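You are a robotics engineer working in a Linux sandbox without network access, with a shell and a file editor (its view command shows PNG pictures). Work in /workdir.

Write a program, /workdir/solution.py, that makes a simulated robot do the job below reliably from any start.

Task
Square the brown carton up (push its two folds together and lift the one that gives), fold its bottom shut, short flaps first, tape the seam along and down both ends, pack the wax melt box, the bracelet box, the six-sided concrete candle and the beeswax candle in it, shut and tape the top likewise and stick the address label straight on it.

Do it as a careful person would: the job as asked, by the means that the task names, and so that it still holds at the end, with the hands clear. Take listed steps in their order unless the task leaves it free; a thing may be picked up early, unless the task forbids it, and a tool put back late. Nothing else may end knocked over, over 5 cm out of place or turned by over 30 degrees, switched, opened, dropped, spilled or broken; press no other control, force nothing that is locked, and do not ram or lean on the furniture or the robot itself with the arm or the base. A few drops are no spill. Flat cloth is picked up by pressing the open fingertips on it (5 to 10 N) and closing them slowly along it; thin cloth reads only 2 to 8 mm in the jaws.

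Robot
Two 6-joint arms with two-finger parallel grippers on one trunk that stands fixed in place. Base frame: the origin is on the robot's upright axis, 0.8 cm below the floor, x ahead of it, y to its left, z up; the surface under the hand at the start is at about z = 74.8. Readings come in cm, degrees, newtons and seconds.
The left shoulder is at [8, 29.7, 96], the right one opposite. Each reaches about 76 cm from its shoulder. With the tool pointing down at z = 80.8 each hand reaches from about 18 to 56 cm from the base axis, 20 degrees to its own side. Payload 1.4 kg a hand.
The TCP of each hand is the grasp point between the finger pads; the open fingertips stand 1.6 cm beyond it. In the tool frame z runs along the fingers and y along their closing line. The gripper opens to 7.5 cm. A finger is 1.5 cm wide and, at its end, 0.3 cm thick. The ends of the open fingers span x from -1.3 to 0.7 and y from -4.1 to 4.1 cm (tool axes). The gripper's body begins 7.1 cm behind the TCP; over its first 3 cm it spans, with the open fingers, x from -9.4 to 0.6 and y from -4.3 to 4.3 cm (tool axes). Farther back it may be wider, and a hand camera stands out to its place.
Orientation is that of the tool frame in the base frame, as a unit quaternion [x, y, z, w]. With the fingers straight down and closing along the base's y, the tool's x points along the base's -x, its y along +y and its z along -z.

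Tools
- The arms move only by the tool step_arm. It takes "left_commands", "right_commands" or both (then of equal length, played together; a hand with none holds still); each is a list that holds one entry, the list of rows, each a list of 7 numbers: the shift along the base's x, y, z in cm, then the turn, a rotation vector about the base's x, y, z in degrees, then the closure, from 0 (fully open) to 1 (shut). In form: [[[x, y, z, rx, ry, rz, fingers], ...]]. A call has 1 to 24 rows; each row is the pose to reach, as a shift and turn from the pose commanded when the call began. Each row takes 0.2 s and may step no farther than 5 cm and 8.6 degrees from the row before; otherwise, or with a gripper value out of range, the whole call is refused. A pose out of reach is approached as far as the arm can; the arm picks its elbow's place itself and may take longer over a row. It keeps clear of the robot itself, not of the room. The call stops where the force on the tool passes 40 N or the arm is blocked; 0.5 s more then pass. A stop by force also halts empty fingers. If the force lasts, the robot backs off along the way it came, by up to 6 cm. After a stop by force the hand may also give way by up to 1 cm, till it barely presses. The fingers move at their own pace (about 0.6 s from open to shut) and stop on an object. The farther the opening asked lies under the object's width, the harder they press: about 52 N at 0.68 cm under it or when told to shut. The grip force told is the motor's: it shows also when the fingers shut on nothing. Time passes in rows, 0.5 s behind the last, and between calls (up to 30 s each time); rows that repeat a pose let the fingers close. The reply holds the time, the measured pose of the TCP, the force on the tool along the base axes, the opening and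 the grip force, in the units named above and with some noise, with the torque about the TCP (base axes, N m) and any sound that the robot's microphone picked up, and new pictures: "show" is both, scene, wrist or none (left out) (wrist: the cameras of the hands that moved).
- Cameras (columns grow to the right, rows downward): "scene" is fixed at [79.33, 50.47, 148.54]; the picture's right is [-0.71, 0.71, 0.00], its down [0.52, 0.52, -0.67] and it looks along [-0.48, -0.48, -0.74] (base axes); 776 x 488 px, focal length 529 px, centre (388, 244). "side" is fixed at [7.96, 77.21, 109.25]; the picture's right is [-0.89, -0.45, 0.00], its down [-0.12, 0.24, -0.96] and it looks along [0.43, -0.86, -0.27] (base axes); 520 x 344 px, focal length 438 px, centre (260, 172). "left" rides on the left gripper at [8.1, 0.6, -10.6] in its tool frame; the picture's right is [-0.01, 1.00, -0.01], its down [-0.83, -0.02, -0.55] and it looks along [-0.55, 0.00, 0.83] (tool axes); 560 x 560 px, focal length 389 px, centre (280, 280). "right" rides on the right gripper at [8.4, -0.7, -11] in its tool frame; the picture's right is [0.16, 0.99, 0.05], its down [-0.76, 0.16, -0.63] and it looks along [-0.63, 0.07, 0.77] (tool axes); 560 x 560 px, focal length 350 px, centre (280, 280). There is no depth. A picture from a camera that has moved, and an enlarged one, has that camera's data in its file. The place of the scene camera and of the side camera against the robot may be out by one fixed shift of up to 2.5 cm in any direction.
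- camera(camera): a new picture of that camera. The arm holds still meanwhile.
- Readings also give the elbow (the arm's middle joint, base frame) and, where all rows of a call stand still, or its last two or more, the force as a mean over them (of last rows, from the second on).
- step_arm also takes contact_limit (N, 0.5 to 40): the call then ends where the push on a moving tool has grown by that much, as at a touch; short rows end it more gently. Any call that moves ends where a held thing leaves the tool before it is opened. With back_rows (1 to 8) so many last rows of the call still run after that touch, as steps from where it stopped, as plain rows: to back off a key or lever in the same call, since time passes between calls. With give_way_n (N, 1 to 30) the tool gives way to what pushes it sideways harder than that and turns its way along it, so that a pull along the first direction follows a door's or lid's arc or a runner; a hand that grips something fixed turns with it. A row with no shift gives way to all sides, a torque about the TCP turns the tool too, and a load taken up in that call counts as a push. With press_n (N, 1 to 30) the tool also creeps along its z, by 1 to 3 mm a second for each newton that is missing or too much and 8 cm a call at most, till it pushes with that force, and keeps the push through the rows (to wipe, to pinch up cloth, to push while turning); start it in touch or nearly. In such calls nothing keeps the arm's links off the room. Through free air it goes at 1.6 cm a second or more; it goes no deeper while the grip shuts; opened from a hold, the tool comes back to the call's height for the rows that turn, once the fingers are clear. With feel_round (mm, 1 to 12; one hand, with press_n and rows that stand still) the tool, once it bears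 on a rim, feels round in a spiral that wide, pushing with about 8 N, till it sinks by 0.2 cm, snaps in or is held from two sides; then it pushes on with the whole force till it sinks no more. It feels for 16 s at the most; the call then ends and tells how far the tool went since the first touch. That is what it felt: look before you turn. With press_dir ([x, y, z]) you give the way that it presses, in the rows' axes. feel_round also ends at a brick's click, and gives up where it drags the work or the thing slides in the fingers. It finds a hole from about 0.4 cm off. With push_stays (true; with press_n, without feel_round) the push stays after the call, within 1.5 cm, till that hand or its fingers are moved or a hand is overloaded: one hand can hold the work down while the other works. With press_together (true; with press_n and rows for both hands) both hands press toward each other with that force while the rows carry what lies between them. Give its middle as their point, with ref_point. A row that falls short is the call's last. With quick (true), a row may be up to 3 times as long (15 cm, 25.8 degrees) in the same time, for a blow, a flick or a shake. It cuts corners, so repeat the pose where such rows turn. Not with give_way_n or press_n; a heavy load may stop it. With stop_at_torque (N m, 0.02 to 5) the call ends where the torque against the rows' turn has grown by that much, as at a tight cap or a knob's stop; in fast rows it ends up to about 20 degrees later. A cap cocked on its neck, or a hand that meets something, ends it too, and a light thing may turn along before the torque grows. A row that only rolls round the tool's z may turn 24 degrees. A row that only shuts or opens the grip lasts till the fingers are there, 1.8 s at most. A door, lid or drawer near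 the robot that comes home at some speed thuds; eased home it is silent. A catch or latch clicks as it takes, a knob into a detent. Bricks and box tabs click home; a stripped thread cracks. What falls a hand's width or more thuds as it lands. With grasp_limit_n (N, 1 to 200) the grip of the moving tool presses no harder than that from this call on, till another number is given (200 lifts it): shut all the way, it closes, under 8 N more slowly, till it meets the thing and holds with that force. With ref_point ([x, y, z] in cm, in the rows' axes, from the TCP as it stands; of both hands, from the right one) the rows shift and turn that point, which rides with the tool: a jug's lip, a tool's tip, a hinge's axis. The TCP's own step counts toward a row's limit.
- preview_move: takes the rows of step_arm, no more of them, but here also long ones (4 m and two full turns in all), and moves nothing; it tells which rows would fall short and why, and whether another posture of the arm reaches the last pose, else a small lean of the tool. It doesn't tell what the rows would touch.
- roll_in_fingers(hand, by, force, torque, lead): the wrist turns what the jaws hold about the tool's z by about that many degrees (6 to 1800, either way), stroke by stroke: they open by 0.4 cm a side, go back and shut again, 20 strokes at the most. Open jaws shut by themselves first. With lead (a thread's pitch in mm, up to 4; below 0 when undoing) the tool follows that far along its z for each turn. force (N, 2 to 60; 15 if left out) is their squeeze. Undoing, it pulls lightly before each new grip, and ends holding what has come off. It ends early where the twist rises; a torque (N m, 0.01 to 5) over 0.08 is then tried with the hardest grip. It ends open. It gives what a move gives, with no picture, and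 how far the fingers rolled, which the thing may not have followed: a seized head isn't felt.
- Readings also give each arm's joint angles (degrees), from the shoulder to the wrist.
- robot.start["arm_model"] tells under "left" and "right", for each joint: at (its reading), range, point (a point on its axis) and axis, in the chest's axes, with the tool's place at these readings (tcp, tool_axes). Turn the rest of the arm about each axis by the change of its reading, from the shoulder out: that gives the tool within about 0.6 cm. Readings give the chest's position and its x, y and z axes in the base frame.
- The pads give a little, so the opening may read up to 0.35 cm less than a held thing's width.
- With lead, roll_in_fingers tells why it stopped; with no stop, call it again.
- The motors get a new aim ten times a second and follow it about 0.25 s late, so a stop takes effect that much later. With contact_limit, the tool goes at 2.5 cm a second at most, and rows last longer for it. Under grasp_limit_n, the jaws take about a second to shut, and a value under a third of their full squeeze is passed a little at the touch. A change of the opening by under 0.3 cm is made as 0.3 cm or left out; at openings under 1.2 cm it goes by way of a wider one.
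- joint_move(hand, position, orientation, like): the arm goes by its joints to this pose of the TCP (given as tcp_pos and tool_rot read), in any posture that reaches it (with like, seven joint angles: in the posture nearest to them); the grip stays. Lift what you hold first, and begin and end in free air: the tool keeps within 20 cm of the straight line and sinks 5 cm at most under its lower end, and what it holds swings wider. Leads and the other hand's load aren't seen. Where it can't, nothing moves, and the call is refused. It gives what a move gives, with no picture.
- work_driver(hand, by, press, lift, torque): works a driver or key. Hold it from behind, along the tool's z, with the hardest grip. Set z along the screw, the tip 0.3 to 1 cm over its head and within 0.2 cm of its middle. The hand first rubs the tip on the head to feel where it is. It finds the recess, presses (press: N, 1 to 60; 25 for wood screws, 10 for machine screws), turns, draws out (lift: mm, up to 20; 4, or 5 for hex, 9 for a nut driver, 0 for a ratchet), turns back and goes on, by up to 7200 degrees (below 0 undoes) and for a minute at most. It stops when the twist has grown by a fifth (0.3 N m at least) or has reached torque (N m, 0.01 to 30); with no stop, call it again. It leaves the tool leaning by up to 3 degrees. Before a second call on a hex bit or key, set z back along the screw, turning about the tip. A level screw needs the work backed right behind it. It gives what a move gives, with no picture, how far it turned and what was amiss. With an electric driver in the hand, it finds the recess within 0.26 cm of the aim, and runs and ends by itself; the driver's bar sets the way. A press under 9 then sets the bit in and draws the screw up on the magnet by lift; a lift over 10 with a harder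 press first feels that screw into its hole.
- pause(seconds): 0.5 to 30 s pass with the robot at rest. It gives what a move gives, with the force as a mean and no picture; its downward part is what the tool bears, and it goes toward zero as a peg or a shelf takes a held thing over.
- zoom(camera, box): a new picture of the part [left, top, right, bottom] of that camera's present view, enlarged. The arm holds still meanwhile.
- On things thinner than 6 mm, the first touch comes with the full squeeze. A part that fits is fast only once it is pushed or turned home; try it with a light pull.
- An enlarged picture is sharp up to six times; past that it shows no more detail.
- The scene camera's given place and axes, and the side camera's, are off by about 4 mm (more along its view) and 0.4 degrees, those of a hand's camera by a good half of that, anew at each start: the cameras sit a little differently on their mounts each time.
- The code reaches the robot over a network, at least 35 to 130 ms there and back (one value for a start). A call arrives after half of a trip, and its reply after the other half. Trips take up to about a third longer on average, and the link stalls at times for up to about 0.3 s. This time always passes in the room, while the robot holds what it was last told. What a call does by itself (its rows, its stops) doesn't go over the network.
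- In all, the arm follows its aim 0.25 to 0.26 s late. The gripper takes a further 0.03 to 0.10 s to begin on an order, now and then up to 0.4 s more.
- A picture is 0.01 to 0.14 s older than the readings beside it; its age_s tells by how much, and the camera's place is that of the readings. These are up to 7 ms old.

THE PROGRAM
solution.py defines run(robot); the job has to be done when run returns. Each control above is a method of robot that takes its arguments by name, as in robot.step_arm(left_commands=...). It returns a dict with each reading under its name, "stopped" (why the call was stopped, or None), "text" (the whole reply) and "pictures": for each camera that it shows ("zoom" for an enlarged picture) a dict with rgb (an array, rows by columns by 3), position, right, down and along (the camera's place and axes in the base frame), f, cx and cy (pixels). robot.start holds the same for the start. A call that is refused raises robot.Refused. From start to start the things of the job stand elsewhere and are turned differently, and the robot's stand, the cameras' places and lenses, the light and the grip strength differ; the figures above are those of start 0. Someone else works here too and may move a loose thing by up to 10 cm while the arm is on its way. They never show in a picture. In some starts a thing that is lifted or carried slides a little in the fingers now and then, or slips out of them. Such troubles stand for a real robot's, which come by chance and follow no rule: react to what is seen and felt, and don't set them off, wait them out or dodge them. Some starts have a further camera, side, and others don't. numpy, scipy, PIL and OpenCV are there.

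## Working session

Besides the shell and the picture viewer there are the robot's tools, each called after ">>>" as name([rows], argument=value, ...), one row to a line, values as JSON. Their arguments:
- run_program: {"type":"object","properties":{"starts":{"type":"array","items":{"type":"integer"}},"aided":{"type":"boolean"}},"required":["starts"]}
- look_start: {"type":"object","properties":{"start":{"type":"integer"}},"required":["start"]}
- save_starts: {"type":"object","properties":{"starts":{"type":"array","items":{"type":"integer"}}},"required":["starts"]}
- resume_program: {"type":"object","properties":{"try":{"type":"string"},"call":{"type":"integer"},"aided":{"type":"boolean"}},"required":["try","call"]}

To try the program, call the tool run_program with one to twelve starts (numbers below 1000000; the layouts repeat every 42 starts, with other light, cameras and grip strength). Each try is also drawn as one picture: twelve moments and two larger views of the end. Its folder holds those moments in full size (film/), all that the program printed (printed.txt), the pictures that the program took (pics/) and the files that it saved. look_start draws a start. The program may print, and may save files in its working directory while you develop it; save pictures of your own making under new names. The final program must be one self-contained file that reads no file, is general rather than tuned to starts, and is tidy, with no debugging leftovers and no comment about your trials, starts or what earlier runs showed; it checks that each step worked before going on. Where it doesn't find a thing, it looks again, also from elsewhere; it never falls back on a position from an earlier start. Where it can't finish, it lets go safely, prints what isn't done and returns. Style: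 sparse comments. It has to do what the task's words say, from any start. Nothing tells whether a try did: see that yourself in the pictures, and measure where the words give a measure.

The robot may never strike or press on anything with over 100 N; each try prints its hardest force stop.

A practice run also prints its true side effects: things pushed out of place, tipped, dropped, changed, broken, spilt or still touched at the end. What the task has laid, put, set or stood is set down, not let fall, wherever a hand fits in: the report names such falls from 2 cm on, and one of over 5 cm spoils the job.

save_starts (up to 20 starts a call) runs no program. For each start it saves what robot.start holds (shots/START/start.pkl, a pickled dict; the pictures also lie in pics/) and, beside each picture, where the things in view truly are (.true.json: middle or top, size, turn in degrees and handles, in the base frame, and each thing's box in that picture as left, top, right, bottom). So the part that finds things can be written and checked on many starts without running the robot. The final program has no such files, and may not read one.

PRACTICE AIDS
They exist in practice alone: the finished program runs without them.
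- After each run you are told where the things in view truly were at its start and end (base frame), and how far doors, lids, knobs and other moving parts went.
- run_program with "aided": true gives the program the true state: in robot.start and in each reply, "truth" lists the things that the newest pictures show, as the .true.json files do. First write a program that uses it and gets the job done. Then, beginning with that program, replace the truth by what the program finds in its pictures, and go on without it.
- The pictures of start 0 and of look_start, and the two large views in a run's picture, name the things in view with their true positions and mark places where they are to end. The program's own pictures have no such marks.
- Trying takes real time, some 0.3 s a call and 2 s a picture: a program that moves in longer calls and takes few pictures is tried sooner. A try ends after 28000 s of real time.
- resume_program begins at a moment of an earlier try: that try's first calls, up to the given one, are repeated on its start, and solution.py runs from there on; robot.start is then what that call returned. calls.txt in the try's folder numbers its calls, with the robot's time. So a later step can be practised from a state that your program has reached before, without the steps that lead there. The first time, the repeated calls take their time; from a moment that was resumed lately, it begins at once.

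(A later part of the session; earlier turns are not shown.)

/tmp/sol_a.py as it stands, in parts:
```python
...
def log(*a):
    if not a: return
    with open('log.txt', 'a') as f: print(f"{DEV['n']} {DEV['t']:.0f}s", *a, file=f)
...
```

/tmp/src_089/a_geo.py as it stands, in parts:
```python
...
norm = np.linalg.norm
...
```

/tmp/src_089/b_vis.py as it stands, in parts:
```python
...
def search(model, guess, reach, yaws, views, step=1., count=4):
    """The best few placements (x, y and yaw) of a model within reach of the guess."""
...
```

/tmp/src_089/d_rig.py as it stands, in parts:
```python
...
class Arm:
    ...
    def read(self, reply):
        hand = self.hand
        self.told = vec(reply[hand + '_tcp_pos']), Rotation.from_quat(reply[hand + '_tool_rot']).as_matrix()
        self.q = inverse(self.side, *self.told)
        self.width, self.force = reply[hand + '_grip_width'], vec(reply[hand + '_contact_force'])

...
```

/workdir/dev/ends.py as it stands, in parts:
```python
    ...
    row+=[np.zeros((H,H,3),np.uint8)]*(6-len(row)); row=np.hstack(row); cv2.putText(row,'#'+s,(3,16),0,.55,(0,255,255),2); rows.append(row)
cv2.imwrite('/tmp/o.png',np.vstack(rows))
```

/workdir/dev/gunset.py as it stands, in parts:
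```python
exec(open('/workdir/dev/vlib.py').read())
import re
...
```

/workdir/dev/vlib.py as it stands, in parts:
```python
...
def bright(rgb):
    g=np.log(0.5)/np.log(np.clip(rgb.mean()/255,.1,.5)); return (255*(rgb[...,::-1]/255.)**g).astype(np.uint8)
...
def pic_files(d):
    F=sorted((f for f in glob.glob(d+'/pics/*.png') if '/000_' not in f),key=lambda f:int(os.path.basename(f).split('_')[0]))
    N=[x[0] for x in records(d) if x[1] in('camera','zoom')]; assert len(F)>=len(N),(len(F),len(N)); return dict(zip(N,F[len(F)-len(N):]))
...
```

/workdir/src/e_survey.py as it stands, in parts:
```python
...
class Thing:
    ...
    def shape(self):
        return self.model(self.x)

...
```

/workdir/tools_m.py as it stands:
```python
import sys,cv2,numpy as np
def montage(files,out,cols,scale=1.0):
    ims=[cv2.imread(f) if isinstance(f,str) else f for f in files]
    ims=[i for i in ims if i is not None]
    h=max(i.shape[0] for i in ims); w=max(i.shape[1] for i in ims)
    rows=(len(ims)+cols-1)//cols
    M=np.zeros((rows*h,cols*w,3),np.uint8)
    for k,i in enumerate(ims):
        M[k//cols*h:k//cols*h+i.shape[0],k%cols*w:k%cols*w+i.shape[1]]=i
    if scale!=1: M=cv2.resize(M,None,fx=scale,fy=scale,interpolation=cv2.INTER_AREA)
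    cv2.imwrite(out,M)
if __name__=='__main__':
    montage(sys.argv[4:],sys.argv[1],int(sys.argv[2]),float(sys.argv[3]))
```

```bash
cd /workdir && grep -h "calibrated" runs/09[012]_start*/log.txt | awk 'NR%2==0' | cut -c1-200 | sed 's/  */ /g' | tail -14; echo; grep "calibrated\|rev" runs/092_start153/log.txt | sed 's/  */ /g'; grep -E "ERR" runs/092_start153/log.txt | sed 's/  */ /g' | cut -c1-130 | head -60
```

```text
41 62s calibrated [ 41.59 3.62 73.97 -72.66 2.1 ] 13 3.5474698094845842 [1.1 1.7 1.1 1.9 2.2 1.3 0.7 1.6 1.7 0.9 1.7 1.3 0.4]
41 62s calibrated [ 44.02 4.79 74.02 -122.67 2.1 ] 13 3.5860639405859773 [1.2 3.1 1.5 1.2 1.7 0.8 1.1 1.1 1.5 1.3 0.9 0.3 0.4]
41 68s calibrated [ 44.09 11.33 74.34 -88.8 2.1 ] 13 2.8911500696811823 [1. 0.7 0.8 0.9 1. 0.7 0.7 0.9 1.1 1.3 0.8 1.1 0.8]
40 57s calibrated [ 35.23 4.8 74.67 -86.34 2.1 ] 13 2.8215605850414924 [0.6 1.6 1.6 1. 1.2 1.2 1. 0.7 1.5 0.8 2. 1.1 0.5]
40 65s calibrated [ 32.56 16.26 73.71 -93.19 2.1 ] 13 4.584189072422075 [4.6 1.6 1.6 1.3 1.3 2.5 2.1 1.5 2.7 1.7 1.6 2.6 0.8]
40 64s calibrated [43.48 17.16 73.7 -2.22 2.1 ] 13 3.263939627947346 [1.3 1. 1.5 1.6 1.3 0.6 0.8 0.3 1.2 0.8 1. 0.7 0.6]
41 66s calibrated [ 37.24 3.5 75.08 -99.33 2.1 ] 13 4.10906359839007 [1. 1.2 1.4 1.6 1.2 1. 1.5 0.9 2.7 1.6 3.3 2.4 0.4]
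41 64s calibrated [ 48.22 2.7 74.1 -87.62 2.1 ] 13 2.805526796345687 [1. 0.9 1.4 1.9 1.7 1.3 0.3 0.9 1. 0.6 0.6 0.7 0.9]
41 64s calibrated [ 51.53 7.47 74.75 -106.26 2.1 ] 13 2.3551480269137772 [0.4 0.5 0.9 1. 1.1 1.4 0.6 0.6 1.2 0.8 1. 0.5 0.9]
41 68s calibrated [ 38.17 5.26 73.91 -97.64 2.1 ] 13 4.702893205388559 [1. 1.2 1.5 0.9 1.6 2.1 1.4 2. 2.4 3.3 2.6 7. 0.6]
40 60s calibrated [ 41.69 3.93 73.5 -100.52 2.1 ] 13 3.4465661289853498 [1. 1.4 1. 1.2 2.3 1.7 0.6 0.7 0.7 0.7 0.7 0.8 0.4]
40 62s calibrated [ 35.4 12.71 73.03 -81.68 2.1 ] 13 2.6236149505318 [1.1 1.2 1.4 1. 1.7 1.4 1.1 1.9 2.5 1.1 1.2 0.8 0.5]
41 63s calibrated [ 33.97 6.36 74.79 -74.5 2.1 ] 13 2.7366873195792625 [1.1 0.9 1.4 0.9 1.1 0.9 1.7 1.1 1.3 1.1 2.8 0.8 0.6]
41 66s calibrated [ 46.37 3.78 75.11 -91.89 2.1 ] 13 3.3896819027717737 [1.2 0.8 0.8 0.9 1.9 1.6 1.1 2. 1.4 1.4 1.5 2.5 1. ]

41 68s calibrated [ 38.37 5.27 73.87 -97.42 2.1 ] 12 4.676420528780338 [1. 1.1 1.3 0.9 1.6 1.9 1.6 3.7 2.9 2.5 9.7 5.8]
41 68s rev 0.26044932364775064 0.40154325153650267 [0.43 0.41 0.56 0.48 0.45 0.48 0.57 0.56 0.51 0.5 0.53 0.66 0.62]
41 68s calibrated [ 38.17 5.26 73.91 -97.64 2.1 ] 13 4.702893205388559 [1. 1.2 1.5 0.9 1.6 2.1 1.4 2. 2.4 3.3 2.6 7. 0.6]
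41 68s tape gun 0.69 [ 38.71 -31.64 76.81 8.77 0. 0. 1. ] ERR[ 0. 0.4 -0.1] -0
41 68s label 0.65 [ 44.91 -47.09 81.38 -6.35] ERR[ 0.3 0.1 -0.1] -0
41 68s wax melt box 0.76 [57.36 -0.15 73.91 12.95 0. 0. 1.01] ERR[ 0.2 0.3 -0.1] -0 k0.98
41 68s beeswax candle 0.75 [37.77 28.5 73.91 1.32 0. 0. 1.04] ERR[-0.1 0.2 -0.3] 2 k0.96
41 68s bracelet box 0.71 [50.01 20.47 73.91 61.14 0. 0. 1.01] ERR[-0.2 0.2 -0.1] 0 k0.99
41 68s concrete candle 0.58 [38.35 39.58 73.91 26.05 0. 0. 1.06] ERR[-0.1 0.3 -0.1] 0 k0.99
46 93s see beeswax candle 0.64 [37.87 28.27 73.91 0.84 0. 0. 1.04] ERR[-0. -0. -0.3] 2 k0.96
48 95s see beeswax candle 0.66 [37.75 28.45 73.91 -0.58 0. 0. 1.04] ERR[-0.2 0.1 -0.3] 0 k0.96
48 95s see beeswax candle 0.69 [37.77 28.4 73.91 -1.1 0. 0. 1.04] ERR[-0.1 0.1 -0.3] -0 k0.96
50 98s see beeswax candle 0.64 [37.72 28.48 73.91 -1.86 0. 0. 1.04] ERR[-0.2 0.2 -0.3] -1 k0.96
54 106s inhand beeswax candle 0.6 [-0. -0. 0. 0.1 0.3 0. ] ERR[-0.1 -0.1 0. ] -15 k0.96
60 112s see bracelet box 0.75 [50.08 20.46 73.91 61.57 0. 0. 1.01] ERR[-0.1 0.2 -0.1] 1 k0.99
62 118s see bracelet box 0.13 [50.88 19.25 73.91 62.28 0. 0. 1.01] ERR[-7.1 -0.4 -0.1] -10 k0.99
65 120s see bracelet box 0.75 [57.86 19.74 73.91 72.31 0. 0. 1.01] ERR[-0.1 0.1 -0.1] 0 k0.99
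67 122s see bracelet box 0.77 [58.14 19.86 73.91 72.31 0. 0. 1.01] ERR[ 0.1 0.3 -0.1] 0 k0.99
67 122s see bracelet box 0.79 [58.05 19.82 73.91 72.34 0. 0. 1.01] ERR[ 0. 0.2 -0.1] 0 k0.99
69 125s see bracelet box 0.81 [58.14 19.94 73.91 72.41 0. 0. 1.01] ERR[ 0.1 0.3 -0.1] 0 k0.99
73 131s inhand bracelet box 0.78 [-0.2 -0. -0.2 -0.1 0. 0.3] ERR[ 0.1 0. -0.1] 1 k0.99
79 137s see wax melt box 0.79 [ 57.21 -0.19 73.91 192.87 0. 0. 1.01] ERR[ 0. 0.3 -0.1] -0 k0.98
81 142s see wax melt box 0.83 [ 57.27 -0.41 73.91 192.87 0. 0. 1.01] ERR[ 0.1 0.1 -0.1] -0 k0.98
81 142s see wax melt box 0.84 [ 57.3 -0.33 73.91 192.97 0. 0. 1.01] ERR[ 0.1 0.2 -0.1] -0 k0.98
83 146s see wax melt box 0.7 [ 57.35 -0.44 73.91 193.09 0. 0. 1.01] ERR[ 0.1 0.1 -0.1] 0 k0.98
87 154s inhand wax melt box 0.81 [ 0.3 -0. -0.2 0.1 -1.1 0.2] ERR[ 0.1 0.5 -0.1] 0 k0.98
94 164s see tape gun 0.7 [ 38.58 -31.66 76.81 9.11 0. 0. 1. ] ERR[-0.1 0.3 -0.1] 0
96 167s see tape gun 0.6 [ 38.7 -31.78 76.81 9.05 0. 0. 1. ] ERR[-0. 0.2 -0.1] 0
96 167s see tape gun 0.66 [ 38.63 -31.71 76.81 9.18 0. 0. 1. ] ERR[-0.1 0.3 -0.1] 0
98 170s see tape gun 0.66 [ 38.36 -32.01 76.81 9.16 0. 0. 1. ] ERR[-0.3 -0. -0.1] 0
104 182s inhand tape gun 0.52 [ 0. -0.2 -0.2 0.1 0.5 -0.5] ERR[0.1 0.1 0.1] 15
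111 192s see carton 0.57 [ 38.04 5.15 73.91 -97.64 2.1 ] ERR[-0.3 0. -0.1] 0
129 228s tube 0.58 [ 38.6 5.26 73.91 -98.23 27.86] ERR[ 0. 0.2 -0.1] -0 C[38.6, 5.1, 74.2] y-98 t0 w28/152 B0,-0,0,0 T-,-0,-,0
144 272s tube 0.57 [ 39.11 4.46 73.91 -97.67 87.91] ERR[ 0. 0.2 -0.1] 0 C[39.1, 4.3, 74.2] y-98 t0 w88/92 B-0,-0,-,0 T1,-0,-,0
161 310s watch 0.56 [39.8 0.7 73.9 89.7 86.1 1. -0.4 -0.1 0.5 0. ] ERR[ 0.4 0.2 -0.2] 1 C[31.7, 1.0, 86.9] y-91 t90 w86/94 B0,-0,0
172 338s watch 0.56 [ 39.6 0.4 73.9 88.6 87.5 -1.1 105.1 -1.5 104.8 0. ] ERR[ 0.2 -0.1 -0.2] 1 C[31.7, 1.0, 86.9] y-92 t90 w87/93 
186 367s watch 0.56 [49.7 -1.8 73.9 34.2 87.5 -0.7 97.3 -1.7 94.3 0. ] ERR[ 0.1 0. -0.2] 0 C[45.6, 4.7, 86.9] y-146 t90 w87/93 B94
204 412s watch 0.53 [ 50.6 -1.5 73.9 35.3 89.4 20.1 97.9 91.8 110.4 0. ] ERR[ 0.2 -0.3 -0.2] 0 C[46.0, 5.1, 86.9] y-145 t90 w90/90
212 434s watch 0.51 [ 52. -1.7 73.9 35.3 88.4 91.6 91.5 90.2 101.4 0. ] ERR[ 0.9 0.1 -0.2] 1 C[46.8, 4.5, 86.9] y-146 t90 w90/90 B
216 439s see tape gun 0.7 [ 30.96 -48.27 76.81 255.18 0. 0. 1. ] ERR[ 1.1 -0.2 -0.1] 0
219 447s see tape gun 0.58 [ 30.22 -48.35 76.81 254.89 0. 0. 1. ] ERR[ 0.3 -0.3 -0.1] -0
219 447s see tape gun 0.65 [ 30.56 -48.3 76.81 255.18 0. 0. 1. ] ERR[ 0.7 -0.2 -0.1] 0
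221 450s see tape gun 0.53 [ 30.51 -48.67 76.81 255.13 0. 0. 1. ] ERR[ 0.6 -0.6 -0.1] 0
227 463s inhand tape gun 0.27 [ 0. -0. -0.1 -0. 7.2 0.2] ERR[ 2.4 0.4 -0.1] -38
267 545s inhand tape gun 0.43 [ 0. -0.1 0. 0. 6.9 -0.2] ERR[ 0.3 -0.4 0.8] 15
275 556s watch 0.38 [51.2 -1.8 73.9 34. 88.4 90. 90. 90. 90. 0. ] ERR[ 0.1 0.5 -0.2] 0 C[47.0, 4.2, 86.9] y-146 t90 w92/88 B92,96,
275 556s watch 0.38 [51.2 -1.8 73.9 34. 88.4 90. 90. 90. 90. 0. ] ERR[ 0.1 0.5 -0.2] 0 C[47.0, 4.2, 86.9] y-146 t90 w92/88 B92,96,
275 556s watch 0.38 [51.2 -1.8 73.9 34. 88.4 90. 90. 90. 90. 0. ] ERR[ 0.1 0.5 -0.2] 0 C[47.0, 4.2, 86.9] y-146 t90 w92/88 B92,96,
280 565s watch 0.58 [51.6 -1.8 73.9 34.1 92. 54. 98.1 44.5 90.1 0. ] ERR[ 0.1 0.2 -0.2] 0 C[47.0, 4.2, 86.9] y-146 t90 w92/88 B92,
286 586s watch 0.49 [ 51.6 -1.7 73.9 34.8 90.6 52.1 88.5 83.9 110. 0. ] ERR[ 0.3 0. -0.2] -0 C[46.8, 4.5, 86.9] y-145 t90 w91/89 B
294 608s watch 0.51 [ 52.7 -1.8 73.9 35.9 89.5 91.6 86.5 90.3 100.9 0. ] ERR[ 1.2 0.2 -0.2] 1 C[47.0, 4.3, 86.9] y-145 t90 w91/89 
297 612s see tape gun 0.69 [ 30.32 -48.68 76.81 253.75 0. 0. 1. ] ERR(old)[ 1.2 -0.2 -0.1] -0
300 619s see tape gun 0.61 [ 29.54 -49.07 76.81 253.99 0. 0. 1. ] ERR[ 0.4 -0.6 -0.1] -0
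300 619s see tape gun 0.67 [ 29.86 -48.75 76.81 254. 0. 0. 1. ] ERR[ 0.8 -0.3 -0.1] -0
302 623s see tape gun 0.59 [ 29.82 -49.15 76.81 254.25 0. 0. 1. ] ERR[ 0.7 -0.7 -0.1] 0
309 638s inhand tape gun 0.23 [-0.2 -0.1 -0. 0. 5.3 -1.3] ERR[ 2. 0.5 -0. ] -37
353 720s watch 0.39 [52. -1.9 73.9 37.1 89.5 90. 90. 90. 90. 0. ] ERR[ 0.1 0.5 -0.2] 1 C[47.4, 3.8, 86.9] y-144 t90 w92/88 B92,96,
353 720s watch 0.39 [52. -1.9 73.9 37.1 89.5 90. 90. 90. 90. 0. ] ERR[ 0.1 0.5 -0.2] 1 C[47.4, 3.8, 86.9] y-144 t90 w92/88 B92,96,
353 720s watch 0.39 [52. -1.9 73.9 37.1 89.5 90. 90. 90. 90. 0. ] ERR[ 0.1 0.5 -0.2] 1 C[47.4, 3.8, 86.9] y-144 t90 w92/88 B92,96,
357 732s see tape gun 0.66 [ 26.11 -34. 76.81 261.56 0. 0. 1. ] ERR[ 0.2 -0.2 -0.1] -0
359 735s see tape gun 0.57 [ 25.53 -34.27 76.81 262.47 0. 0. 1. ] ERR[-0.4 -0.5 -0.1] 0
359 735s see tape gun 0.6 [ 25.75 -34.1 76.81 262.42 0. 0. 1. ] ERR[-0.2 -0.3 -0.1] 0
361 738s see tape gun 0.54 [ 25.62 -34. 76.81 262. 0. 0. 1. ] ERR[-0.3 -0.2 -0.1] -0
```

```bash
cd /workdir && cat src/b_vis.py; sed -n 1,23p dev/h.py; sed -n 47,120p dev/h.py
```

```text
# ---------------------------------------------------------------- shapes
# A shape is a list of convex prisms, each given as its two rings of corners.

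def prism(ring, rise):
    return np.stack([ring, ring + rise])


def block(corner, a, b, c):
    return prism(vec(corner, corner + a, corner + a + b, corner + b), c)


def cuboid(x0, x1, y0, y1, z0, z1):
    return block(vec(x0, y0, z0), (x1 - x0) * X, (y1 - y0) * Y, (z1 - z0) * Z)


def column(x, y, radius, z0, z1, sides=20):
    return prism(vec(x, y, z0) + radius * toward(np.arange(sides) * 360 / sides), (z1 - z0) * Z)


def placed(shape, origin, R):
    return [solid @ R.T + origin for solid in shape]


def planes(solid):
    """Outward normals and offsets of the side faces, then of both ends."""
    low, high = solid
    sides = np.roll(low, -1, 0) - low
    end = np.cross(sides[0], sides[1])
    normals = unit(np.vstack([np.cross(sides, high - low), end, end]))
    anchors = np.vstack([low, low[0], high[0]])
    normals *= np.sign(dot(normals, anchors - solid.mean((0, 1))))[:, None]
    return normals, dot(normals, anchors)


def hidden(points, eye, shape):
    rays = eye - points
    covered = np.zeros(len(points), bool)
    for solid in shape:
        normals, offsets = planes(solid)
        rate = rays @ normals.T + 1e-12
        t = (offsets - .02 - points @ normals.T) / rate
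        covered |= np.where(rate < 0, t, 0).max(1) < np.where(rate > 0, t, 1).min(1)
    return covered


def clearance(centres, radii, shape, most=4.):
    """The gap between each set of spheres and a shape, as far as it is under the most."""
    gaps = np.full(centres.shape[:-1], most + 9)
    for solid in shape:
        low, high = solid.min((0, 1)), solid.max((0, 1))
        near = (abs(centres - (low + high) / 2) - (high - low) / 2).max(-1) < radii + most
        if near.any():
            normals, offsets = planes(solid)
            beyond = centres[near] @ normals.T - offsets
            side, end = beyond[:, :-2].max(1), beyond[:, -2:].max(1)
            gaps[near] = np.minimum(gaps[near], np.where(np.minimum(side, end) > 0, np.hypot(side, end), beyond.max(1)))
    return np.minimum((gaps - radii).min(-1), most)


def corners(shape):
    return np.vstack([solid.reshape(-1, 3) for solid in shape])


def outline(shape, eye, spacing, screens=()):
    """Samples on the edges seen from the eye, as corner, corner and fraction between them."""
    pairs, base = [], 0
    for solid in shape:
        n = solid.shape[1]
        normals, offsets = planes(solid)
        seen = normals @ eye > offsets
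        sides, before = seen[:n], np.roll(seen[:n], 1)
        k = base + np.arange(n)
        ring = np.c_[k, np.roll(k, -1)]
        pairs.append(ring[sides | seen[n + 1]] + n)
        if norm(solid[1, 0] - solid[0, 0]) > .1:
            pairs += [ring[sides | seen[n]], np.c_[k, k + n][sides ^ before if n > 8 else sides | before]]
        base += 2 * n
    i, j = np.vstack(pairs).T
    V = corners(shape)
    counts = np.round(norm(V[i] - V[j], axis=1) / spacing + .1).astype(int)
    t = np.concatenate([(np.arange(n) + .5) / max(n, 1) for n in counts])[:, None]
    i, j = np.repeat(i, counts), np.repeat(j, counts)
    keep = ~hidden(V[i] + t * (V[j] - V[i]), eye, [*shape, *screens])
    return i[keep], j[keep], t[keep]


# ---------------------------------------------------------------- pictures

BINS = 16
Fit = namedtuple('Fit', 'evidence x places')


def edge_maps(rgb):
    """Strength (0 to 1) of straight edges at each pixel, for each direction."""
    r, g, b = cv2.split(cv2.GaussianBlur(np.log(rgb.astype(np.float32) + 12), (0, 0), .8))
    image = cv2.merge([(r + g + b) / 3, 1.5 * (r - g), g - b])
    dx, dy = (cv2.Sobel(image, -1, *order, scale=1 / 8) for order in ((1, 0), (0, 1)))
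    v, u = np.mgrid[-5:6, -5:6]
    maps = []
    for angle in np.arange(BINS) * 180 / BINS:
        c, s = float(cos(angle)), float(sin(angle))
        line = np.maximum(0, 1 - abs(v * c - u * s)) * (abs(u * c + v * s) < 5.6)
        across = cv2.filter2D(dy * c - dx * s, -1, line / line.sum())
        sharp = across * (across - cv2.GaussianBlur(across, (0, 0), 2.5))
        maps.append(cv2.transform(sharp, np.ones((1, 3), np.float32)))
    maps = np.maximum(maps, 0)
    grain = 8 * float(np.median(maps[:, ::8, ::8])) + 3e-5
    peak = cv2.dilate(maps.max(0), np.ones((3, 3)))
    return maps / (.93 * peak + .07 * cv2.dilate(peak, np.ones((9, 9))) + grain)


def twisted(place, twist):
    return place[0] + twist[:3], turn(twist[3:]) @ place[1]


class View:
    """A picture with its camera's place, which is uncertain by a twist (shift, turn) of the given spread."""

    def __init__(self, picture, place, spread, balls):
        self.rgb, self.f = picture['rgb'], picture['f']
        self.centre = vec(picture['cx'], picture['cy']) - .5
        self.spread, self.blurred = spread, {}
        self.put(place)
        free = np.zeros(self.rgb.shape[:2], np.uint8)
        free[3:-3, 3:-3] = 1
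        for centres, radii in balls:
            for d, radius in zip((centres - self.eye) @ self.R, radii):
                if d[2] > radius / 2 + .5:
                    u, v = np.clip(self.centre + self.f * d[:2] / d[2], -9999, 9999).astype(int)
                    cv2.circle(free, (int(u), int(v)), int(self.f * radius / d[2]), 0, -1)
        self.free = free > 0
        self.edges = np.uint8(255 * edge_maps(self.rgb)) * free

    def put(self, place):
        self.place = self.eye, self.R = place

    def twist(self, twist):
        self.eye, self.R = twisted(self.place, twist)

    def project(self, points):
        d = (points - self.eye) @ self.R
        return self.centre + self.f * d[..., :2] / np.maximum(d[..., 2:], 1)

    def scale(self, point):
        return self.f / max(norm(point - self.eye), 1)

    def index(self, pixels):
        rows, columns = self.rgb.shape[:2]
        return (np.clip(pixels[..., 1] + .5, 0, rows - 1).astype(int),
                np.clip(pixels[..., 0] + .5, 0, columns - 1).astype(int))

    def strokes(self, points, directions):
        """Pixel, normal and direction bin of short pieces of edge."""
        pixels = self.project(points)
        angle = heading(self.project(points + .1 * unit(directions)) - pixels)
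        return pixels, toward(angle + 90)[..., :2], np.round(angle * BINS / 180).astype(int) % BINS

    def samples(self, shape, screens=(), pixels=9):
        spacing = max(pixels / self.scale(shape[0].mean((0, 1))), .4)
        return outline(shape, self.eye, spacing, screens)

    def rough_support(self, shape, shifts, step):
        """Tolerant edge evidence for the shape under each of many shifts."""
        V = corners(shape)
        if not self.free[self.index(self.project(V[::3] + shifts[::7, None]))].any():
            return np.zeros(len(shifts))
        i, j, t = self.samples(shape, pixels=14)
        points = V[i] + t * (V[j] - V[i])
        bins = self.strokes(points, V[j] - V[i])[2]
        cell = int(np.clip(step * self.scale(V.mean(0)) / 3 + 1, 2, 6))
        if cell not in self.blurred:
            size = (3 * cell - 1 | 1,) * 2
            maps = vec([cv2.blur(cv2.dilate(e, np.ones(size)), size)[::cell, ::cell] for e in self.edges]) / 255
            self.blurred[cell] = np.float16((maps - .7 * maps.mean(0) - .1) * self.free[::cell, ::cell])
        rows, columns = self.index(self.project(points + shifts[:, None]) + (cell - 1) / 2)
        return self.blurred[cell][bins, rows // cell, columns // cell].sum(1, float)

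    def support(self, shape, screens=()):
        """Edge strength found on each visible piece of the shape's outline."""
        i, j, t = self.samples(shape, screens)
        V = corners(shape)
        pixels, normals, bins = self.strokes(V[i] + t * (V[j] - V[i]), V[j] - V[i])
        near = pixels[:, None] + normals[:, None] * np.linspace(-1.2, 1.2, 3)[:, None]
        return self.edges[(bins[:, None], *self.index(near))].max(1, initial=0)[self.free[self.index(pixels)]] / 255

    def pulls(self, V, dV, samples, window):
        """Weighted equations that draw an outline to the edges within about window cm of it."""
        i, j, t = samples
        points = V[i] + t * (V[j] - V[i])
        pixels, normals, bins = self.strokes(points, V[j] - V[i])
        scale = self.scale(V.mean(0))
        width = max(window * scale, 1.3)
        steps = np.arange(-int(2.5 * width), int(2.5 * width) + 1)
        near = self.index(pixels[:, None] + normals[:, None] * steps[:, None])
        votes = (self.edges[(bins[:, None], *near)] / 255) ** 2 * np.exp(-.5 * (steps / width) ** 2)
        mass = votes.sum(1) + 1e-9
        offset = votes @ steps / mass
        weight = np.sqrt(mass / (mass + .4) * self.free[self.index(pixels)]) / np.hypot(.25 * scale, width)
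        slope = np.stack([dot(self.project(points + .01 * e) - pixels, normals) * 100 for e in np.eye(3)], -1)
        by_shape = dot(dV[:, i] + t * (dV[:, j] - dV[:, i]), slope).T
        by_twist = -np.c_[slope, np.radians(np.cross(points - self.eye, slope))]
        return by_shape * weight[:, None], by_twist * weight[:, None], offset * weight


def evidence(shape, views, screens=(), unseen=0.):
    """Mean edge strength on the outline, drawn toward a set value where little of it is in view."""
    support = np.concatenate([view.support(shape, screens) for view in views])
    return (support.sum() + 10 * unseen) / (len(support) + 10)


def search(model, guess, reach, yaws, views, step=1., count=4):
    """The best few placements (x, y and yaw) of a model within reach of the guess."""
    tiles = np.ceil(np.broadcast_to(reach, 2) / 7).astype(int)
    half = reach / tiles
    shifts = vec([(x, y, 0) for x in np.arange(-half[0], half[0], step) for y in np.arange(-half[1], half[1], step)])
    found = []
    for tile in np.ndindex(*tiles):
        for yaw in yaws:
            x = vec(guess)
            x[:2] += (2 * vec(tile) + 1 - tiles) * half + step / 2
            x[3] += yaw
            shape = model(x)
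            scores = sum(view.rough_support(shape, shifts, step) for view in views)
            x[:3] += shifts[scores.argmax()]
            found.append((scores.max(), x))
    for view in views:
        view.blurred.clear()
    best = []
    for _, x in sorted(found, key=lambda item: -item[0]):
        if len(best) < count and all(norm(x[:2] - other[:2]) > 2 * step or abs(x[3] - other[3]) > 25 for other in best):
            best.append(x)
    return best


def fit(model, guess, spread, views, window=1., screens=(), slack=1.):
    """Refines a model's parameters together with the places of the cameras."""
    free = np.diag(vec(spread))[np.flatnonzero(spread)]
    n = len(free)
    state = np.zeros(n + 6 * len(views))
    for width in np.geomspace(window, .1, 5):
        x = guess + state[:n] @ free
        shape = model(x)
        V = corners(shape)
        dV = vec([100 * (corners(model(x + .01 * d)) - V) for d in free]).reshape(n, len(V), 3)
        samples = [view.samples(shape, screens) for view in views]
        for _ in range(3):
            H, g = np.eye(len(state)), -state
            for k, view in enumerate(views):
                by_shape, by_twist, offsets = view.pulls(V, dV, samples[k], width)
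                J = np.zeros((len(offsets), len(state)))
                J[:, :n], J[:, n + 6 * k:n + 6 * k + 6] = by_shape, by_twist * view.spread * slack
                H, g = H + J.T @ J, g + J.T @ offsets
            change = np.linalg.solve(H, g)
            state += change
            V = V + np.tensordot(change[:n], dV, 1)
            for view, twist in zip(views, state[n:].reshape(-1, 6)):
                view.twist(view.spread * slack * twist)
    x = guess + state[:n] @ free
    result = Fit(evidence(model(x), views, screens), x, [(view.eye, view.R) for view in views])
    for view in views:
        view.put(view.place)
    return result


def best_fit(model, guesses, spread, views, **options):
    return max((fit(model, x, spread, views, **options) for x in guesses), key=lambda found: found.evidence)


# ================================================================ dev harness
import pickle, time, traceback, glob, os, sys
np.set_printoptions(precision=2, suppress=True, linewidth=220)
cv2.setNumThreads(1)
DEV = dict(n=0, truth={}, seen={}, t=0.)
def log(*a):
    if not a: return
    with open('log.txt', 'a') as f: print(f"{DEV['n']} {DEV['t']:.0f}s", *a, file=f)
def flaps():
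    T = DEV['truth']; o = ''
    g = lambda n: '%.0f' % T['brown carton ' + n]['now'] if DEV['seen'].get('brown carton ' + n) == DEV['n'] else '-'
    if DEV['seen'].get('brown carton') == DEV['n']: c = T['brown carton']; o = f"C{c['centre']} y{c['yaw']:.0f} t{c['tilt']} "
    return o + 'w' + '/'.join(g(s + ' wall') for s in ('left', 'back')) + ''.join(' ' + k[0].upper() + ','.join(g(f'{s} {k} flap') for s in ('left', 'right', 'front', 'back')) for k in ('bottom', 'top'))
def miss(thing, x):
    n = {'concrete candle': 'six-sided concrete candle', 'tape gun': 'red tape gun', 'label': 'address label', 'carton': 'brown carton'}.get(thing.name, thing.name)
    t = DEV['truth'].get(n)
    if not t: return ''
    old = '' if DEV['seen'][n] == DEV['n'] else '(old)'
    c = vec(t['centre']); mine = corners(thing.model(x)[:1]).mean(0) if hasattr(thing, 'nominal') else x[:3]
    if thing.name == 'carton': mine = min((thing.model(x)[k].mean((0, 1)) for k in (0, 6)), key=lambda m: norm(m - c))
    return f"ERR{old}{(mine - c).round(1)} {wrap(x[3] - t['yaw'], 30 if 'candle' in n else 90):.0f}" + (f" k{x[6] * thing.nominal[2] / t['size'][2]:.2f}" if hasattr(thing, 'nominal') else '')
        return call
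_move = Rig.move
def logged_move(self, paths, *a, **k):
    fr = [f for f in traceback.extract_stack() if f.name not in ('logged_move', 'travel', 'grip', 'go', 'play')]
    where = f'{fr[-1].name}:{fr[-1].lineno}'; h = len(self.heard)
    try: _move(self, paths, *a, **k)
    except Failed as e: where += f' !!STOP {e}'; raise
    finally:
        (c1, r1), (c2, r2) = (arm.balls() for arm in self.arms); gap = (cdist(c1, c2) - r2 - r1[:, None]).min()
        log(' ', where, *[f"{arm.hand[0].upper()}{arm.point().round(1)} F{arm.force.round().astype(int)} w{arm.width:.2f} m{min(margin(inverse(arm.side, *o[:2])) for o in paths[arm]):.0f}" for arm in paths], f'gap{gap:.1f}' if gap < 3 else '', flaps(), self.heard[h:])
Rig.move = logged_move
class Saver(pickle.Pickler):
    def persistent_id(s, o):
        if isinstance(o, Recorder): return 'robot'
        if callable(o) and globals().get(getattr(o, '__name__', '')) is o: return o.__name__
def load_job(file, robot):
    class Loader(pickle.Unpickler):
        def persistent_load(s, n): return robot if n == 'robot' else globals()[n]
    job, dev = Loader(open(file, 'rb')).load(); DEV.update(dev); job.rig.attempt = 0; job.carton.__class__ = Carton; [vars(a).setdefault('idle', False) for a in job.rig.arms]; return job
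def run(robot):
    robot = Recorder(robot); first = 0; t0 = robot.start['time_s']
    if t0 > 1:
        for file in sorted(glob.glob('/workdir/runs/*/ck_*.pkl'), key=os.path.getmtime, reverse=True):
            _, k, n, t, x = os.path.basename(file)[:-4].split('_')
            if abs(float(t) - t0) < .3 and abs(float(x) - robot.start['left_tcp_pos'][0]) < .3: break
        else: raise SystemExit('no checkpoint at %s' % t0)
        job, first = load_job(file, robot), int(k)
    else: job = Job(robot); pickle.dump(robot.start, open('start.pkl', 'wb'))
    for k, (step, _) in list(enumerate(Job.STEPS))[first:LAST + 1]:
        log('==', k, step)
        try: job.do(step) if hasattr(job, 'do') else getattr(job, step)()
        except Exception as e:
            log(traceback.format_exc()); print('FAILED', k, step, repr(e)[:200]); job.give_up(); break
        job.rig.wait(.5)
        Saver(open(f"ck_{k + 1}_{DEV['n']}_{DEV['t']:.2f}_{job.left.told[0][0]:.2f}.pkl", 'wb')).dump((job, DEV))
    import resource
    print('cpu %.0f s, %.0f MB' % (time.process_time(), resource.getrusage(0).ru_maxrss / 1e3))
```

```bash
cd /workdir && cat > /tmp/b.py <<'E'
import glob,re,numpy as np
n=0
for f in sorted(glob.glob('runs/0[6-9][0-9]_start*/log.txt')):
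    L=open(f).read().split('\n')
    for i,l in enumerate(L):
        if 'inhand tape gun' in l:
            kind='take' if 'take_gun' in L[i-1] else 'put'
            m=re.search(r'gun ([\d.]+) \[(.*?)\] ERR(\(old\))?\[(.*?)\]',l)
            if not m: continue
            n+=1; e=float(m[1]); err=np.array(m[4].split(),float); x=np.array(m[2].split(),float)
            if (kind=='take' and (e<.47 or np.linalg.norm(err)>.9 or np.linalg.norm(x[:3])>.7 or abs(x[4])>6)) or (kind=='put' and np.linalg.norm(err)>1.3): print(f[5:-8],l.split()[0],kind,e,x,err)
print(n)
E
python3 /tmp/b.py; ls -d runs/*/pics | wc -l; ls -d runs/*/pics | head -1; df -h . | tail -1
```

```text
060_start16 87 put 0.63 [ 0.3 -0.   0.1 -0.1  0.1 -0. ] [-1.6 -0.   0.3]
068_start16 88 put 0.67 [ 0.2 -0.   0.  -0.   0.4  0.1] [-1.7 -0.1  0.3]
068_start16 261 put 0.6 [ 0.4  0.1 -0.1 -0.8  2.1 -0.1] [-1.6 -0.1  0.4]
073_start11 271 put 0.61 [-0.2 -0.  -0.  -0.7  1.9  0.1] [-1.3  0.1  0.3]
073_start8 94 put 0.35 [ 0.3 -0.   0.2  0.1 -0.3  0.3] [-1.7 -1.1  1.2]
074_start22 250 put 0.63 [ 0.1 -0.  -0.1  0.1  1.9  0.1] [-1.4  0.  -0. ]
074_start22 507 put 0.61 [-0.5 -0.1 -0.3 -0.   4.8  0.1] [-1.4  0.1 -0.3]
075_start5 199 put 0.36 [-0.1 -0.1 -0.2 -0.2  3.  -1.3] [-0.9  1.   0.3]
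075_start56 80 put 0.62 [-0.1 -0.1 -0.1 -0.3  0.3 -0.5] [ 1.3  0.1 -0.2]
075_start56 212 put 0.49 [-0.  -0.1  0.   0.3  1.1 -0.1] [ 1.4 -0.1  0.1]
075_start56 248 put 0.43 [ 0.2  0.1  0.1 -0.3 -0.2 -0.7] [1.3 0.1 0.1]
075_start56 464 put 0.48 [ 0.  -0.1 -0.   0.1  0.3 -0.4] [ 1.5 -0.1  0.1]
075_start56 500 put 0.49 [ 0.1  0.  -0.1  0.2  2.2 -0.5] [ 1.3 -0.2 -0.1]
076_start53 271 put 0.61 [ 0.  -0.2 -0.   0.   0.8 -0.9] [-1.3 -0.1  0.3]
080_start45 681 take 0.33 [-0.1 -0.  -0.8  0.1 -8.2 -0.7] [-0.8  0.1  0.4]
080_start45 739 take 0.44 [-0.1 -0.1  0.3  0.1 -0.3 -0.7] [-0.5 -0.4  0.4]
080_start53 81 put 0.67 [ 0.  -0.   0.1 -0.5  0.1  0.2] [-1.4  0.1  0.3]
080_start53 213 take 0.6 [ 0.   0.   0.2 -0.8  0.2 -0.3] [-0.9 -0.1  0.5]
080_start53 250 put 0.65 [ 0.2 -0.  -0.   0.2  0.5  0.4] [-1.3  0.1  0.5]
080_start53 490 take 0.57 [ 0.1  0.2  0.2 -0.6 -0.2  1.2] [-0.8  0.2  0.6]
080_start53 528 put 0.64 [0.  0.  0.3 0.5 0.4 0.4] [-1.1  0.4  0.7]
080_start53 593 put 0.64 [ 0.1 -0.   0.2 -0.5 -0.2  0.3] [-1.3 -0.   0.4]
080_start54 204 take 0.45 [ 0.4 -0.  -0.1 -0.3  0.5 -0.7] [-0.1  0.3  0.2]
080_start54 499 take 0.46 [ 0.  -0.1 -0.3 -0.5  1.9 -0.7] [0.1 0.1 0.2]
080_start57 187 take 0.4 [ 0.3 -0.1 -0.2  0.  -0.3 -0.8] [0.5 0.1 0.2]
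080_start57 535 take 0.44 [ 0.3 -0.1 -0.1 -0.2 -0.1 -1. ] [0.6 0.  0.2]
080_start58 102 put 0.63 [ 0.1  0.   0.  -0.5  0.1 -0.2] [-1.6 -0.   0.3]
080_start58 255 take 0.35 [-0.3 -0.3 -0.1 -0.5  1.4 -1.7] [-1.  -0.3  0.1]
080_start58 292 put 0.25 [ 0.   0.1 -0.3 -0.3 12.6 -0.8] [-1.8 -0.1  0.4]
080_start59 251 take 0.4 [ 0.2 -0.1 -0.   0.1 -1.  -0.3] [ 1.4 -0.8  0.3]
080_start59 565 take 0.33 [ 0.2 -0.1 -0.   0.3 -0.6 -0.3] [ 1.3 -0.6  0.1]
080_start61 225 take 0.58 [ 0.1 -0.2 -0.1  0.1 -0.1 -0.6] [ 0.6 -1.1  0.3]
080_start61 517 take 0.63 [ 0.3 -0.2  0.  -0.3 -0.5 -0.7] [ 0.5 -0.8  0.2]
080_start61 616 put 0.67 [ 0.6 -0.   1.4 -0.1  3.1  0. ] [ 0.5 -0.7  1.3]
081_start45 559 take 0.41 [ 0.2 -0.  -0.1  0.1 -0.3  0. ] [ 0.  -0.2  0.2]
081_start58 92 put 0.6 [-0.   0.1  0.1 -0.3  0.5 -0.1] [-1.6 -0.2  0.1]
081_start58 254 take 0.37 [-0.4 -0.3 -0.  -0.5  0.6 -1.6] [-0.9 -0.3  0.1]
081_start58 291 put 0.6 [-0.1  0.1 -0.2 -0.3  2.  -0.4] [-1.5 -0.2 -0.1]
081_start58 584 take 0.4 [-0.  -0.2 -0.  -0.5  0.8 -1.7] [-0.9 -0.4  0.1]
081_start58 621 put 0.59 [ 0.2  0.1 -0.1 -0.   3.  -0.6] [-1.5 -0.   0.2]
081_start58 686 put 0.63 [ 0.2  0.  -0.  -0.6  0.1 -0.6] [-1.5 -0.   0.3]
081_start59 224 take 0.32 [ 0.2 -0.  -0.   0.2 -0.2  0.1] [ 1.3 -0.5  0.6]
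081_start59 504 take 0.37 [ 0.4 -0.  -0.2 -0.1  0.1 -0.7] [ 1.5 -0.5  0. ]
081_start63 337 put 0.3 [-0.1 -0.2 -0.2  0.3  0.3 -0.9] [-0.1  1.4  0.1]
081_start63 608 take 0.49 [-0.8  0.1 -0.3 -0.5  2.4  0.7] [-0.  -0.8  0.4]
081_start63 667 take 0.46 [-0.7 -0.  -0.2 -0.6  2.6  0.5] [-0.1 -0.5  0.3]
081_start64 211 take 0.42 [ 0.3 -0.1 -0.   0.3  2.4 -0.8] [-0.5 -0.1  0.4]
081_start65 211 take 0.38 [ 0.1  0.   0.5 -0.1  7.5  0.3] [0.8 0.  0.2]
082_start24 242 take 0.56 [-0.1 -0.2  0.   0.  -0.3 -1.2] [-0.7 -0.6  0.3]
082_start24 279 put 0.65 [-0.  -0.   0.   0.   1.4 -0.2] [-1.3 -0.4  0.3]
082_start24 523 take 0.62 [-0.1 -0.2 -0.   0.1 -0.2 -0.5] [-0.8 -0.7  0.2]
082_start24 560 put 0.65 [-0.1  0.  -0.1  0.1  5.1 -0.4] [-1.3 -0.4  0.4]
082_start24 623 put 0.66 [-0.  -0.1 -0.   0.  -0.  -0.5] [-1.2 -0.4  0.4]
082_start27 94 put 0.59 [ 0.3 -0.  -0.2 -0.1  1.5 -1. ] [-3.  -0.   0.6]
082_start27 293 take 0.35 [ 0.3 -0.  -0.5 -0.5  1.2 -0.4] [-0.1  0.7  0.1]
082_start27 330 put 0.2 [-0.3 -0.1 -0.2 -0.2 12.8  0.4] [-2.3  0.3 -2.4]
082_start27 560 take 0.37 [ 0.2 -0.1 -0.3 -0.1 -0.3 -0.7] [-0.7  0.5  0.3]
082_start27 597 put 0.57 [ 0.1  0.1  0.2  0.1 -2.6  0.8] [-2.7 -0.1  0.3]
082_start27 729 put 0.56 [-0.1  0.  -0.1  0.  -0.6 -0.3] [-2.6  0.4  0.5]
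082_start87 229 take 0.33 [-0.2 -0.2 -0.1 -0.   1.6 -1. ] [-0.9  0.9 -0.1]
082_start87 288 take 0.36 [-0.2 -0.2 -0.1 -0.1  1.7 -1.6] [-0.9  0.9  0. ]
082_start87 613 take 0.38 [-0.   0.  -0.1 -0.   1.6 -0.4] [-0.7  0.9  0.2]
082_start87 673 take 0.37 [ 0.1 -0.  -0.1 -0.   1.2  0. ] [-0.6  0.8  0.1]
083_start27 262 take 0.32 [ 0.3 -0.1 -0.4  0.   1.3  0. ] [ 2.4  0.3 -0.1]
083_start27 545 take 0.32 [ 0.2 -0.1 -0.3  0.1  1.3  0.3] [2.2 0.2 0. ]
083_start87 316 take 0.36 [-0.1 -0.2 -0.1 -0.1  1.6 -1.4] [-0.4  0.6  0.2]
083_start87 679 take 0.4 [-0.  -0.  -0.1  0.   1.2 -0.7] [-0.4  0.4  0.2]
084_start101 255 take 0.48 [-0.2 -0.3 -0.  -0.1  0.6 -1.3] [-0.3 -0.8  0.5]
084_start101 534 take 0.44 [-0.  -0.5 -0.2 -0.1  0.3 -2.9] [-0.1 -0.6  0.4]
084_start102 340 take 0.53 [-0.2 -0.2 -0.1  0.1  6.1 -0.7] [0.2 0.2 0.1]
084_start27 241 take 0.31 [-0.3 -0.1 -0.1  0.  12.9 -1.1] [1.2 0.3 0.1]
084_start27 516 take 0.28 [ 0.4  0.  -0.3  0.   1.7  0.1] [ 2.5  0.2 -0.2]
084_start87 593 take 0.45 [-0.1 -0.   0.2  0.  -0.8 -0.3] [-0.2  0.2  0.3]
084_start94 229 take 0.44 [ 0.4  0.   0.1 -0.  -0.7 -0.7] [ 0.4 -0.3  0.2]
084_start97 271 take 0.45 [-0.2 -0.2 -0.1 -0.  -0.1 -0.7] [ 0.1 -0.6  0.5]
084_start99 218 take 0.42 [-0.  -0.   0.1  0.1  3.9 -0.6] [ 0.5 -0.5  0.4]
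088_start81 221 take 0.58 [-0.1 -0.  -0.3 -0.1  4.3  0.9] [ 0.2 -0.4  0.8]
089_start111 228 take 0.24 [-0.1 -0.3 -0.3 -0.4  7.3 -0.8] [1.5 0.5 0. ]
089_start111 551 take 0.25 [ 0.1 -0.9 -0.1 -0.2  5.2 -5.2] [ 1.3  0.1 -0.7]
090_start130 243 take 0.41 [ 0.2 -0.1 -0.2 -0.   1.6 -0.2] [-0.5  0.8  0.1]
090_start130 302 take 0.36 [ 0.  -0.1 -0.3 -0.   1.6 -0.3] [-0.4  0.6  0.2]
090_start130 573 take 0.33 [-0.1 -0.1 -0.2  0.   1.8 -0.3] [-0.5  0.5  0.3]
090_start130 634 take 0.36 [-0.1 -0.1 -0.1  0.   1.9 -0.5] [-0.5  0.3  0.3]
090_start135 227 take 0.45 [-0.1 -0.2 -0.  -0.   1.  -0.7] [ 0.1 -0.   0.3]
091_start124 512 take 0.49 [-0.1 -0.1 -0.2 -0.2  9.4 -1.2] [ 1.  -1.1  0. ]
091_start124 549 put 0.33 [-0.1 -0.  -0.1  0.   1.7 -0.4] [-0.2  0.1  1.3]
091_start135 227 take 0.42 [-0.1 -0.3  0.1 -0.   0.4 -1.1] [ 0.1 -0.1  0.2]
092_start150 261 take 0.45 [-0.1 -0.2  0.   0.1 -0.4 -0.1] [ 0.  -0.5  0.2]
092_start153 227 take 0.27 [ 0.  -0.  -0.1 -0.   7.2  0.2] [ 2.4  0.4 -0.1]
092_start153 309 take 0.23 [-0.2 -0.1 -0.   0.   5.3 -1.3] [ 2.   0.5 -0. ]
092_start153 398 take 0.27 [-0.3 -0.1 -0.  -0.1  7.  -0.9] [ 0.9  2.5 -0.4]
092_start153 476 take 0.23 [ 0.1 -0.1 -0.  -0.1 11.8 -0.9] [ 1.3  2.3 -0.4]
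092_start153 539 take 0.23 [-0.3 -0.7  0.1 -0.1 11.  -2.1] [ 1.3  1.  -0.7]
092_start153 839 take 0.27 [ 0.  -0.2  0.1  0.1  0.9 -0.3] [ 1.8  0.5 -0.3]
092_start154 585 put 0.24 [-0.3  0.  -0.1  0.  14.5  0.4] [0.1 0.5 2.6]
092_start155 529 take 0.18 [-0.5 -0.1  0.2 -0.  11.4  0.3] [ 2.9 -2.7  0.1]
092_start156 241 take 0.18 [-0.1 -0.1 -0.1 -0.  13.7 -0.3] [ 2.2 -1.5 -0.4]
092_start156 284 put 0.23 [-0.1 -0.4  0.1 -0.  12.6 -1.7] [  4.4 -45.6 -24.8]
902
250
runs/003_start8/pics
/dev/vda        252G   20G   62G  25% /
```

```bash
cd /workdir && cat > /tmp/c.py <<'E'
exec(open('/workdir/dev/vlib.py').read())
ims=[]
for d,c in (('092_start154',209),('092_start153',226),('092_start155',528),('092_start156',240)):
    F=pic_files('runs/'+d)
    for k in (c,c+1):
        im=bright(cv2.imread(F[k])[...,::-1]); im=cv2.resize(im,None,fx=400/im.shape[0],fy=400/im.shape[0]); cv2.putText(im,f'{d} {k}',(5,20),0,.6,(0,255,255),2); ims.append(im)
rows=[np.hstack(ims[i:i+2]) for i in range(0,8,2)]
w=max(r.shape[1] for r in rows); rows=[np.pad(r,((0,0),(0,w-r.shape[1]),(0,0))) for r in rows]
cv2.imwrite('/tmp/o.png',np.vstack([np.hstack(rows[:2]),np.hstack(rows[2:])]))
E
python3 /tmp/c.py
```

```text
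(no output)
```

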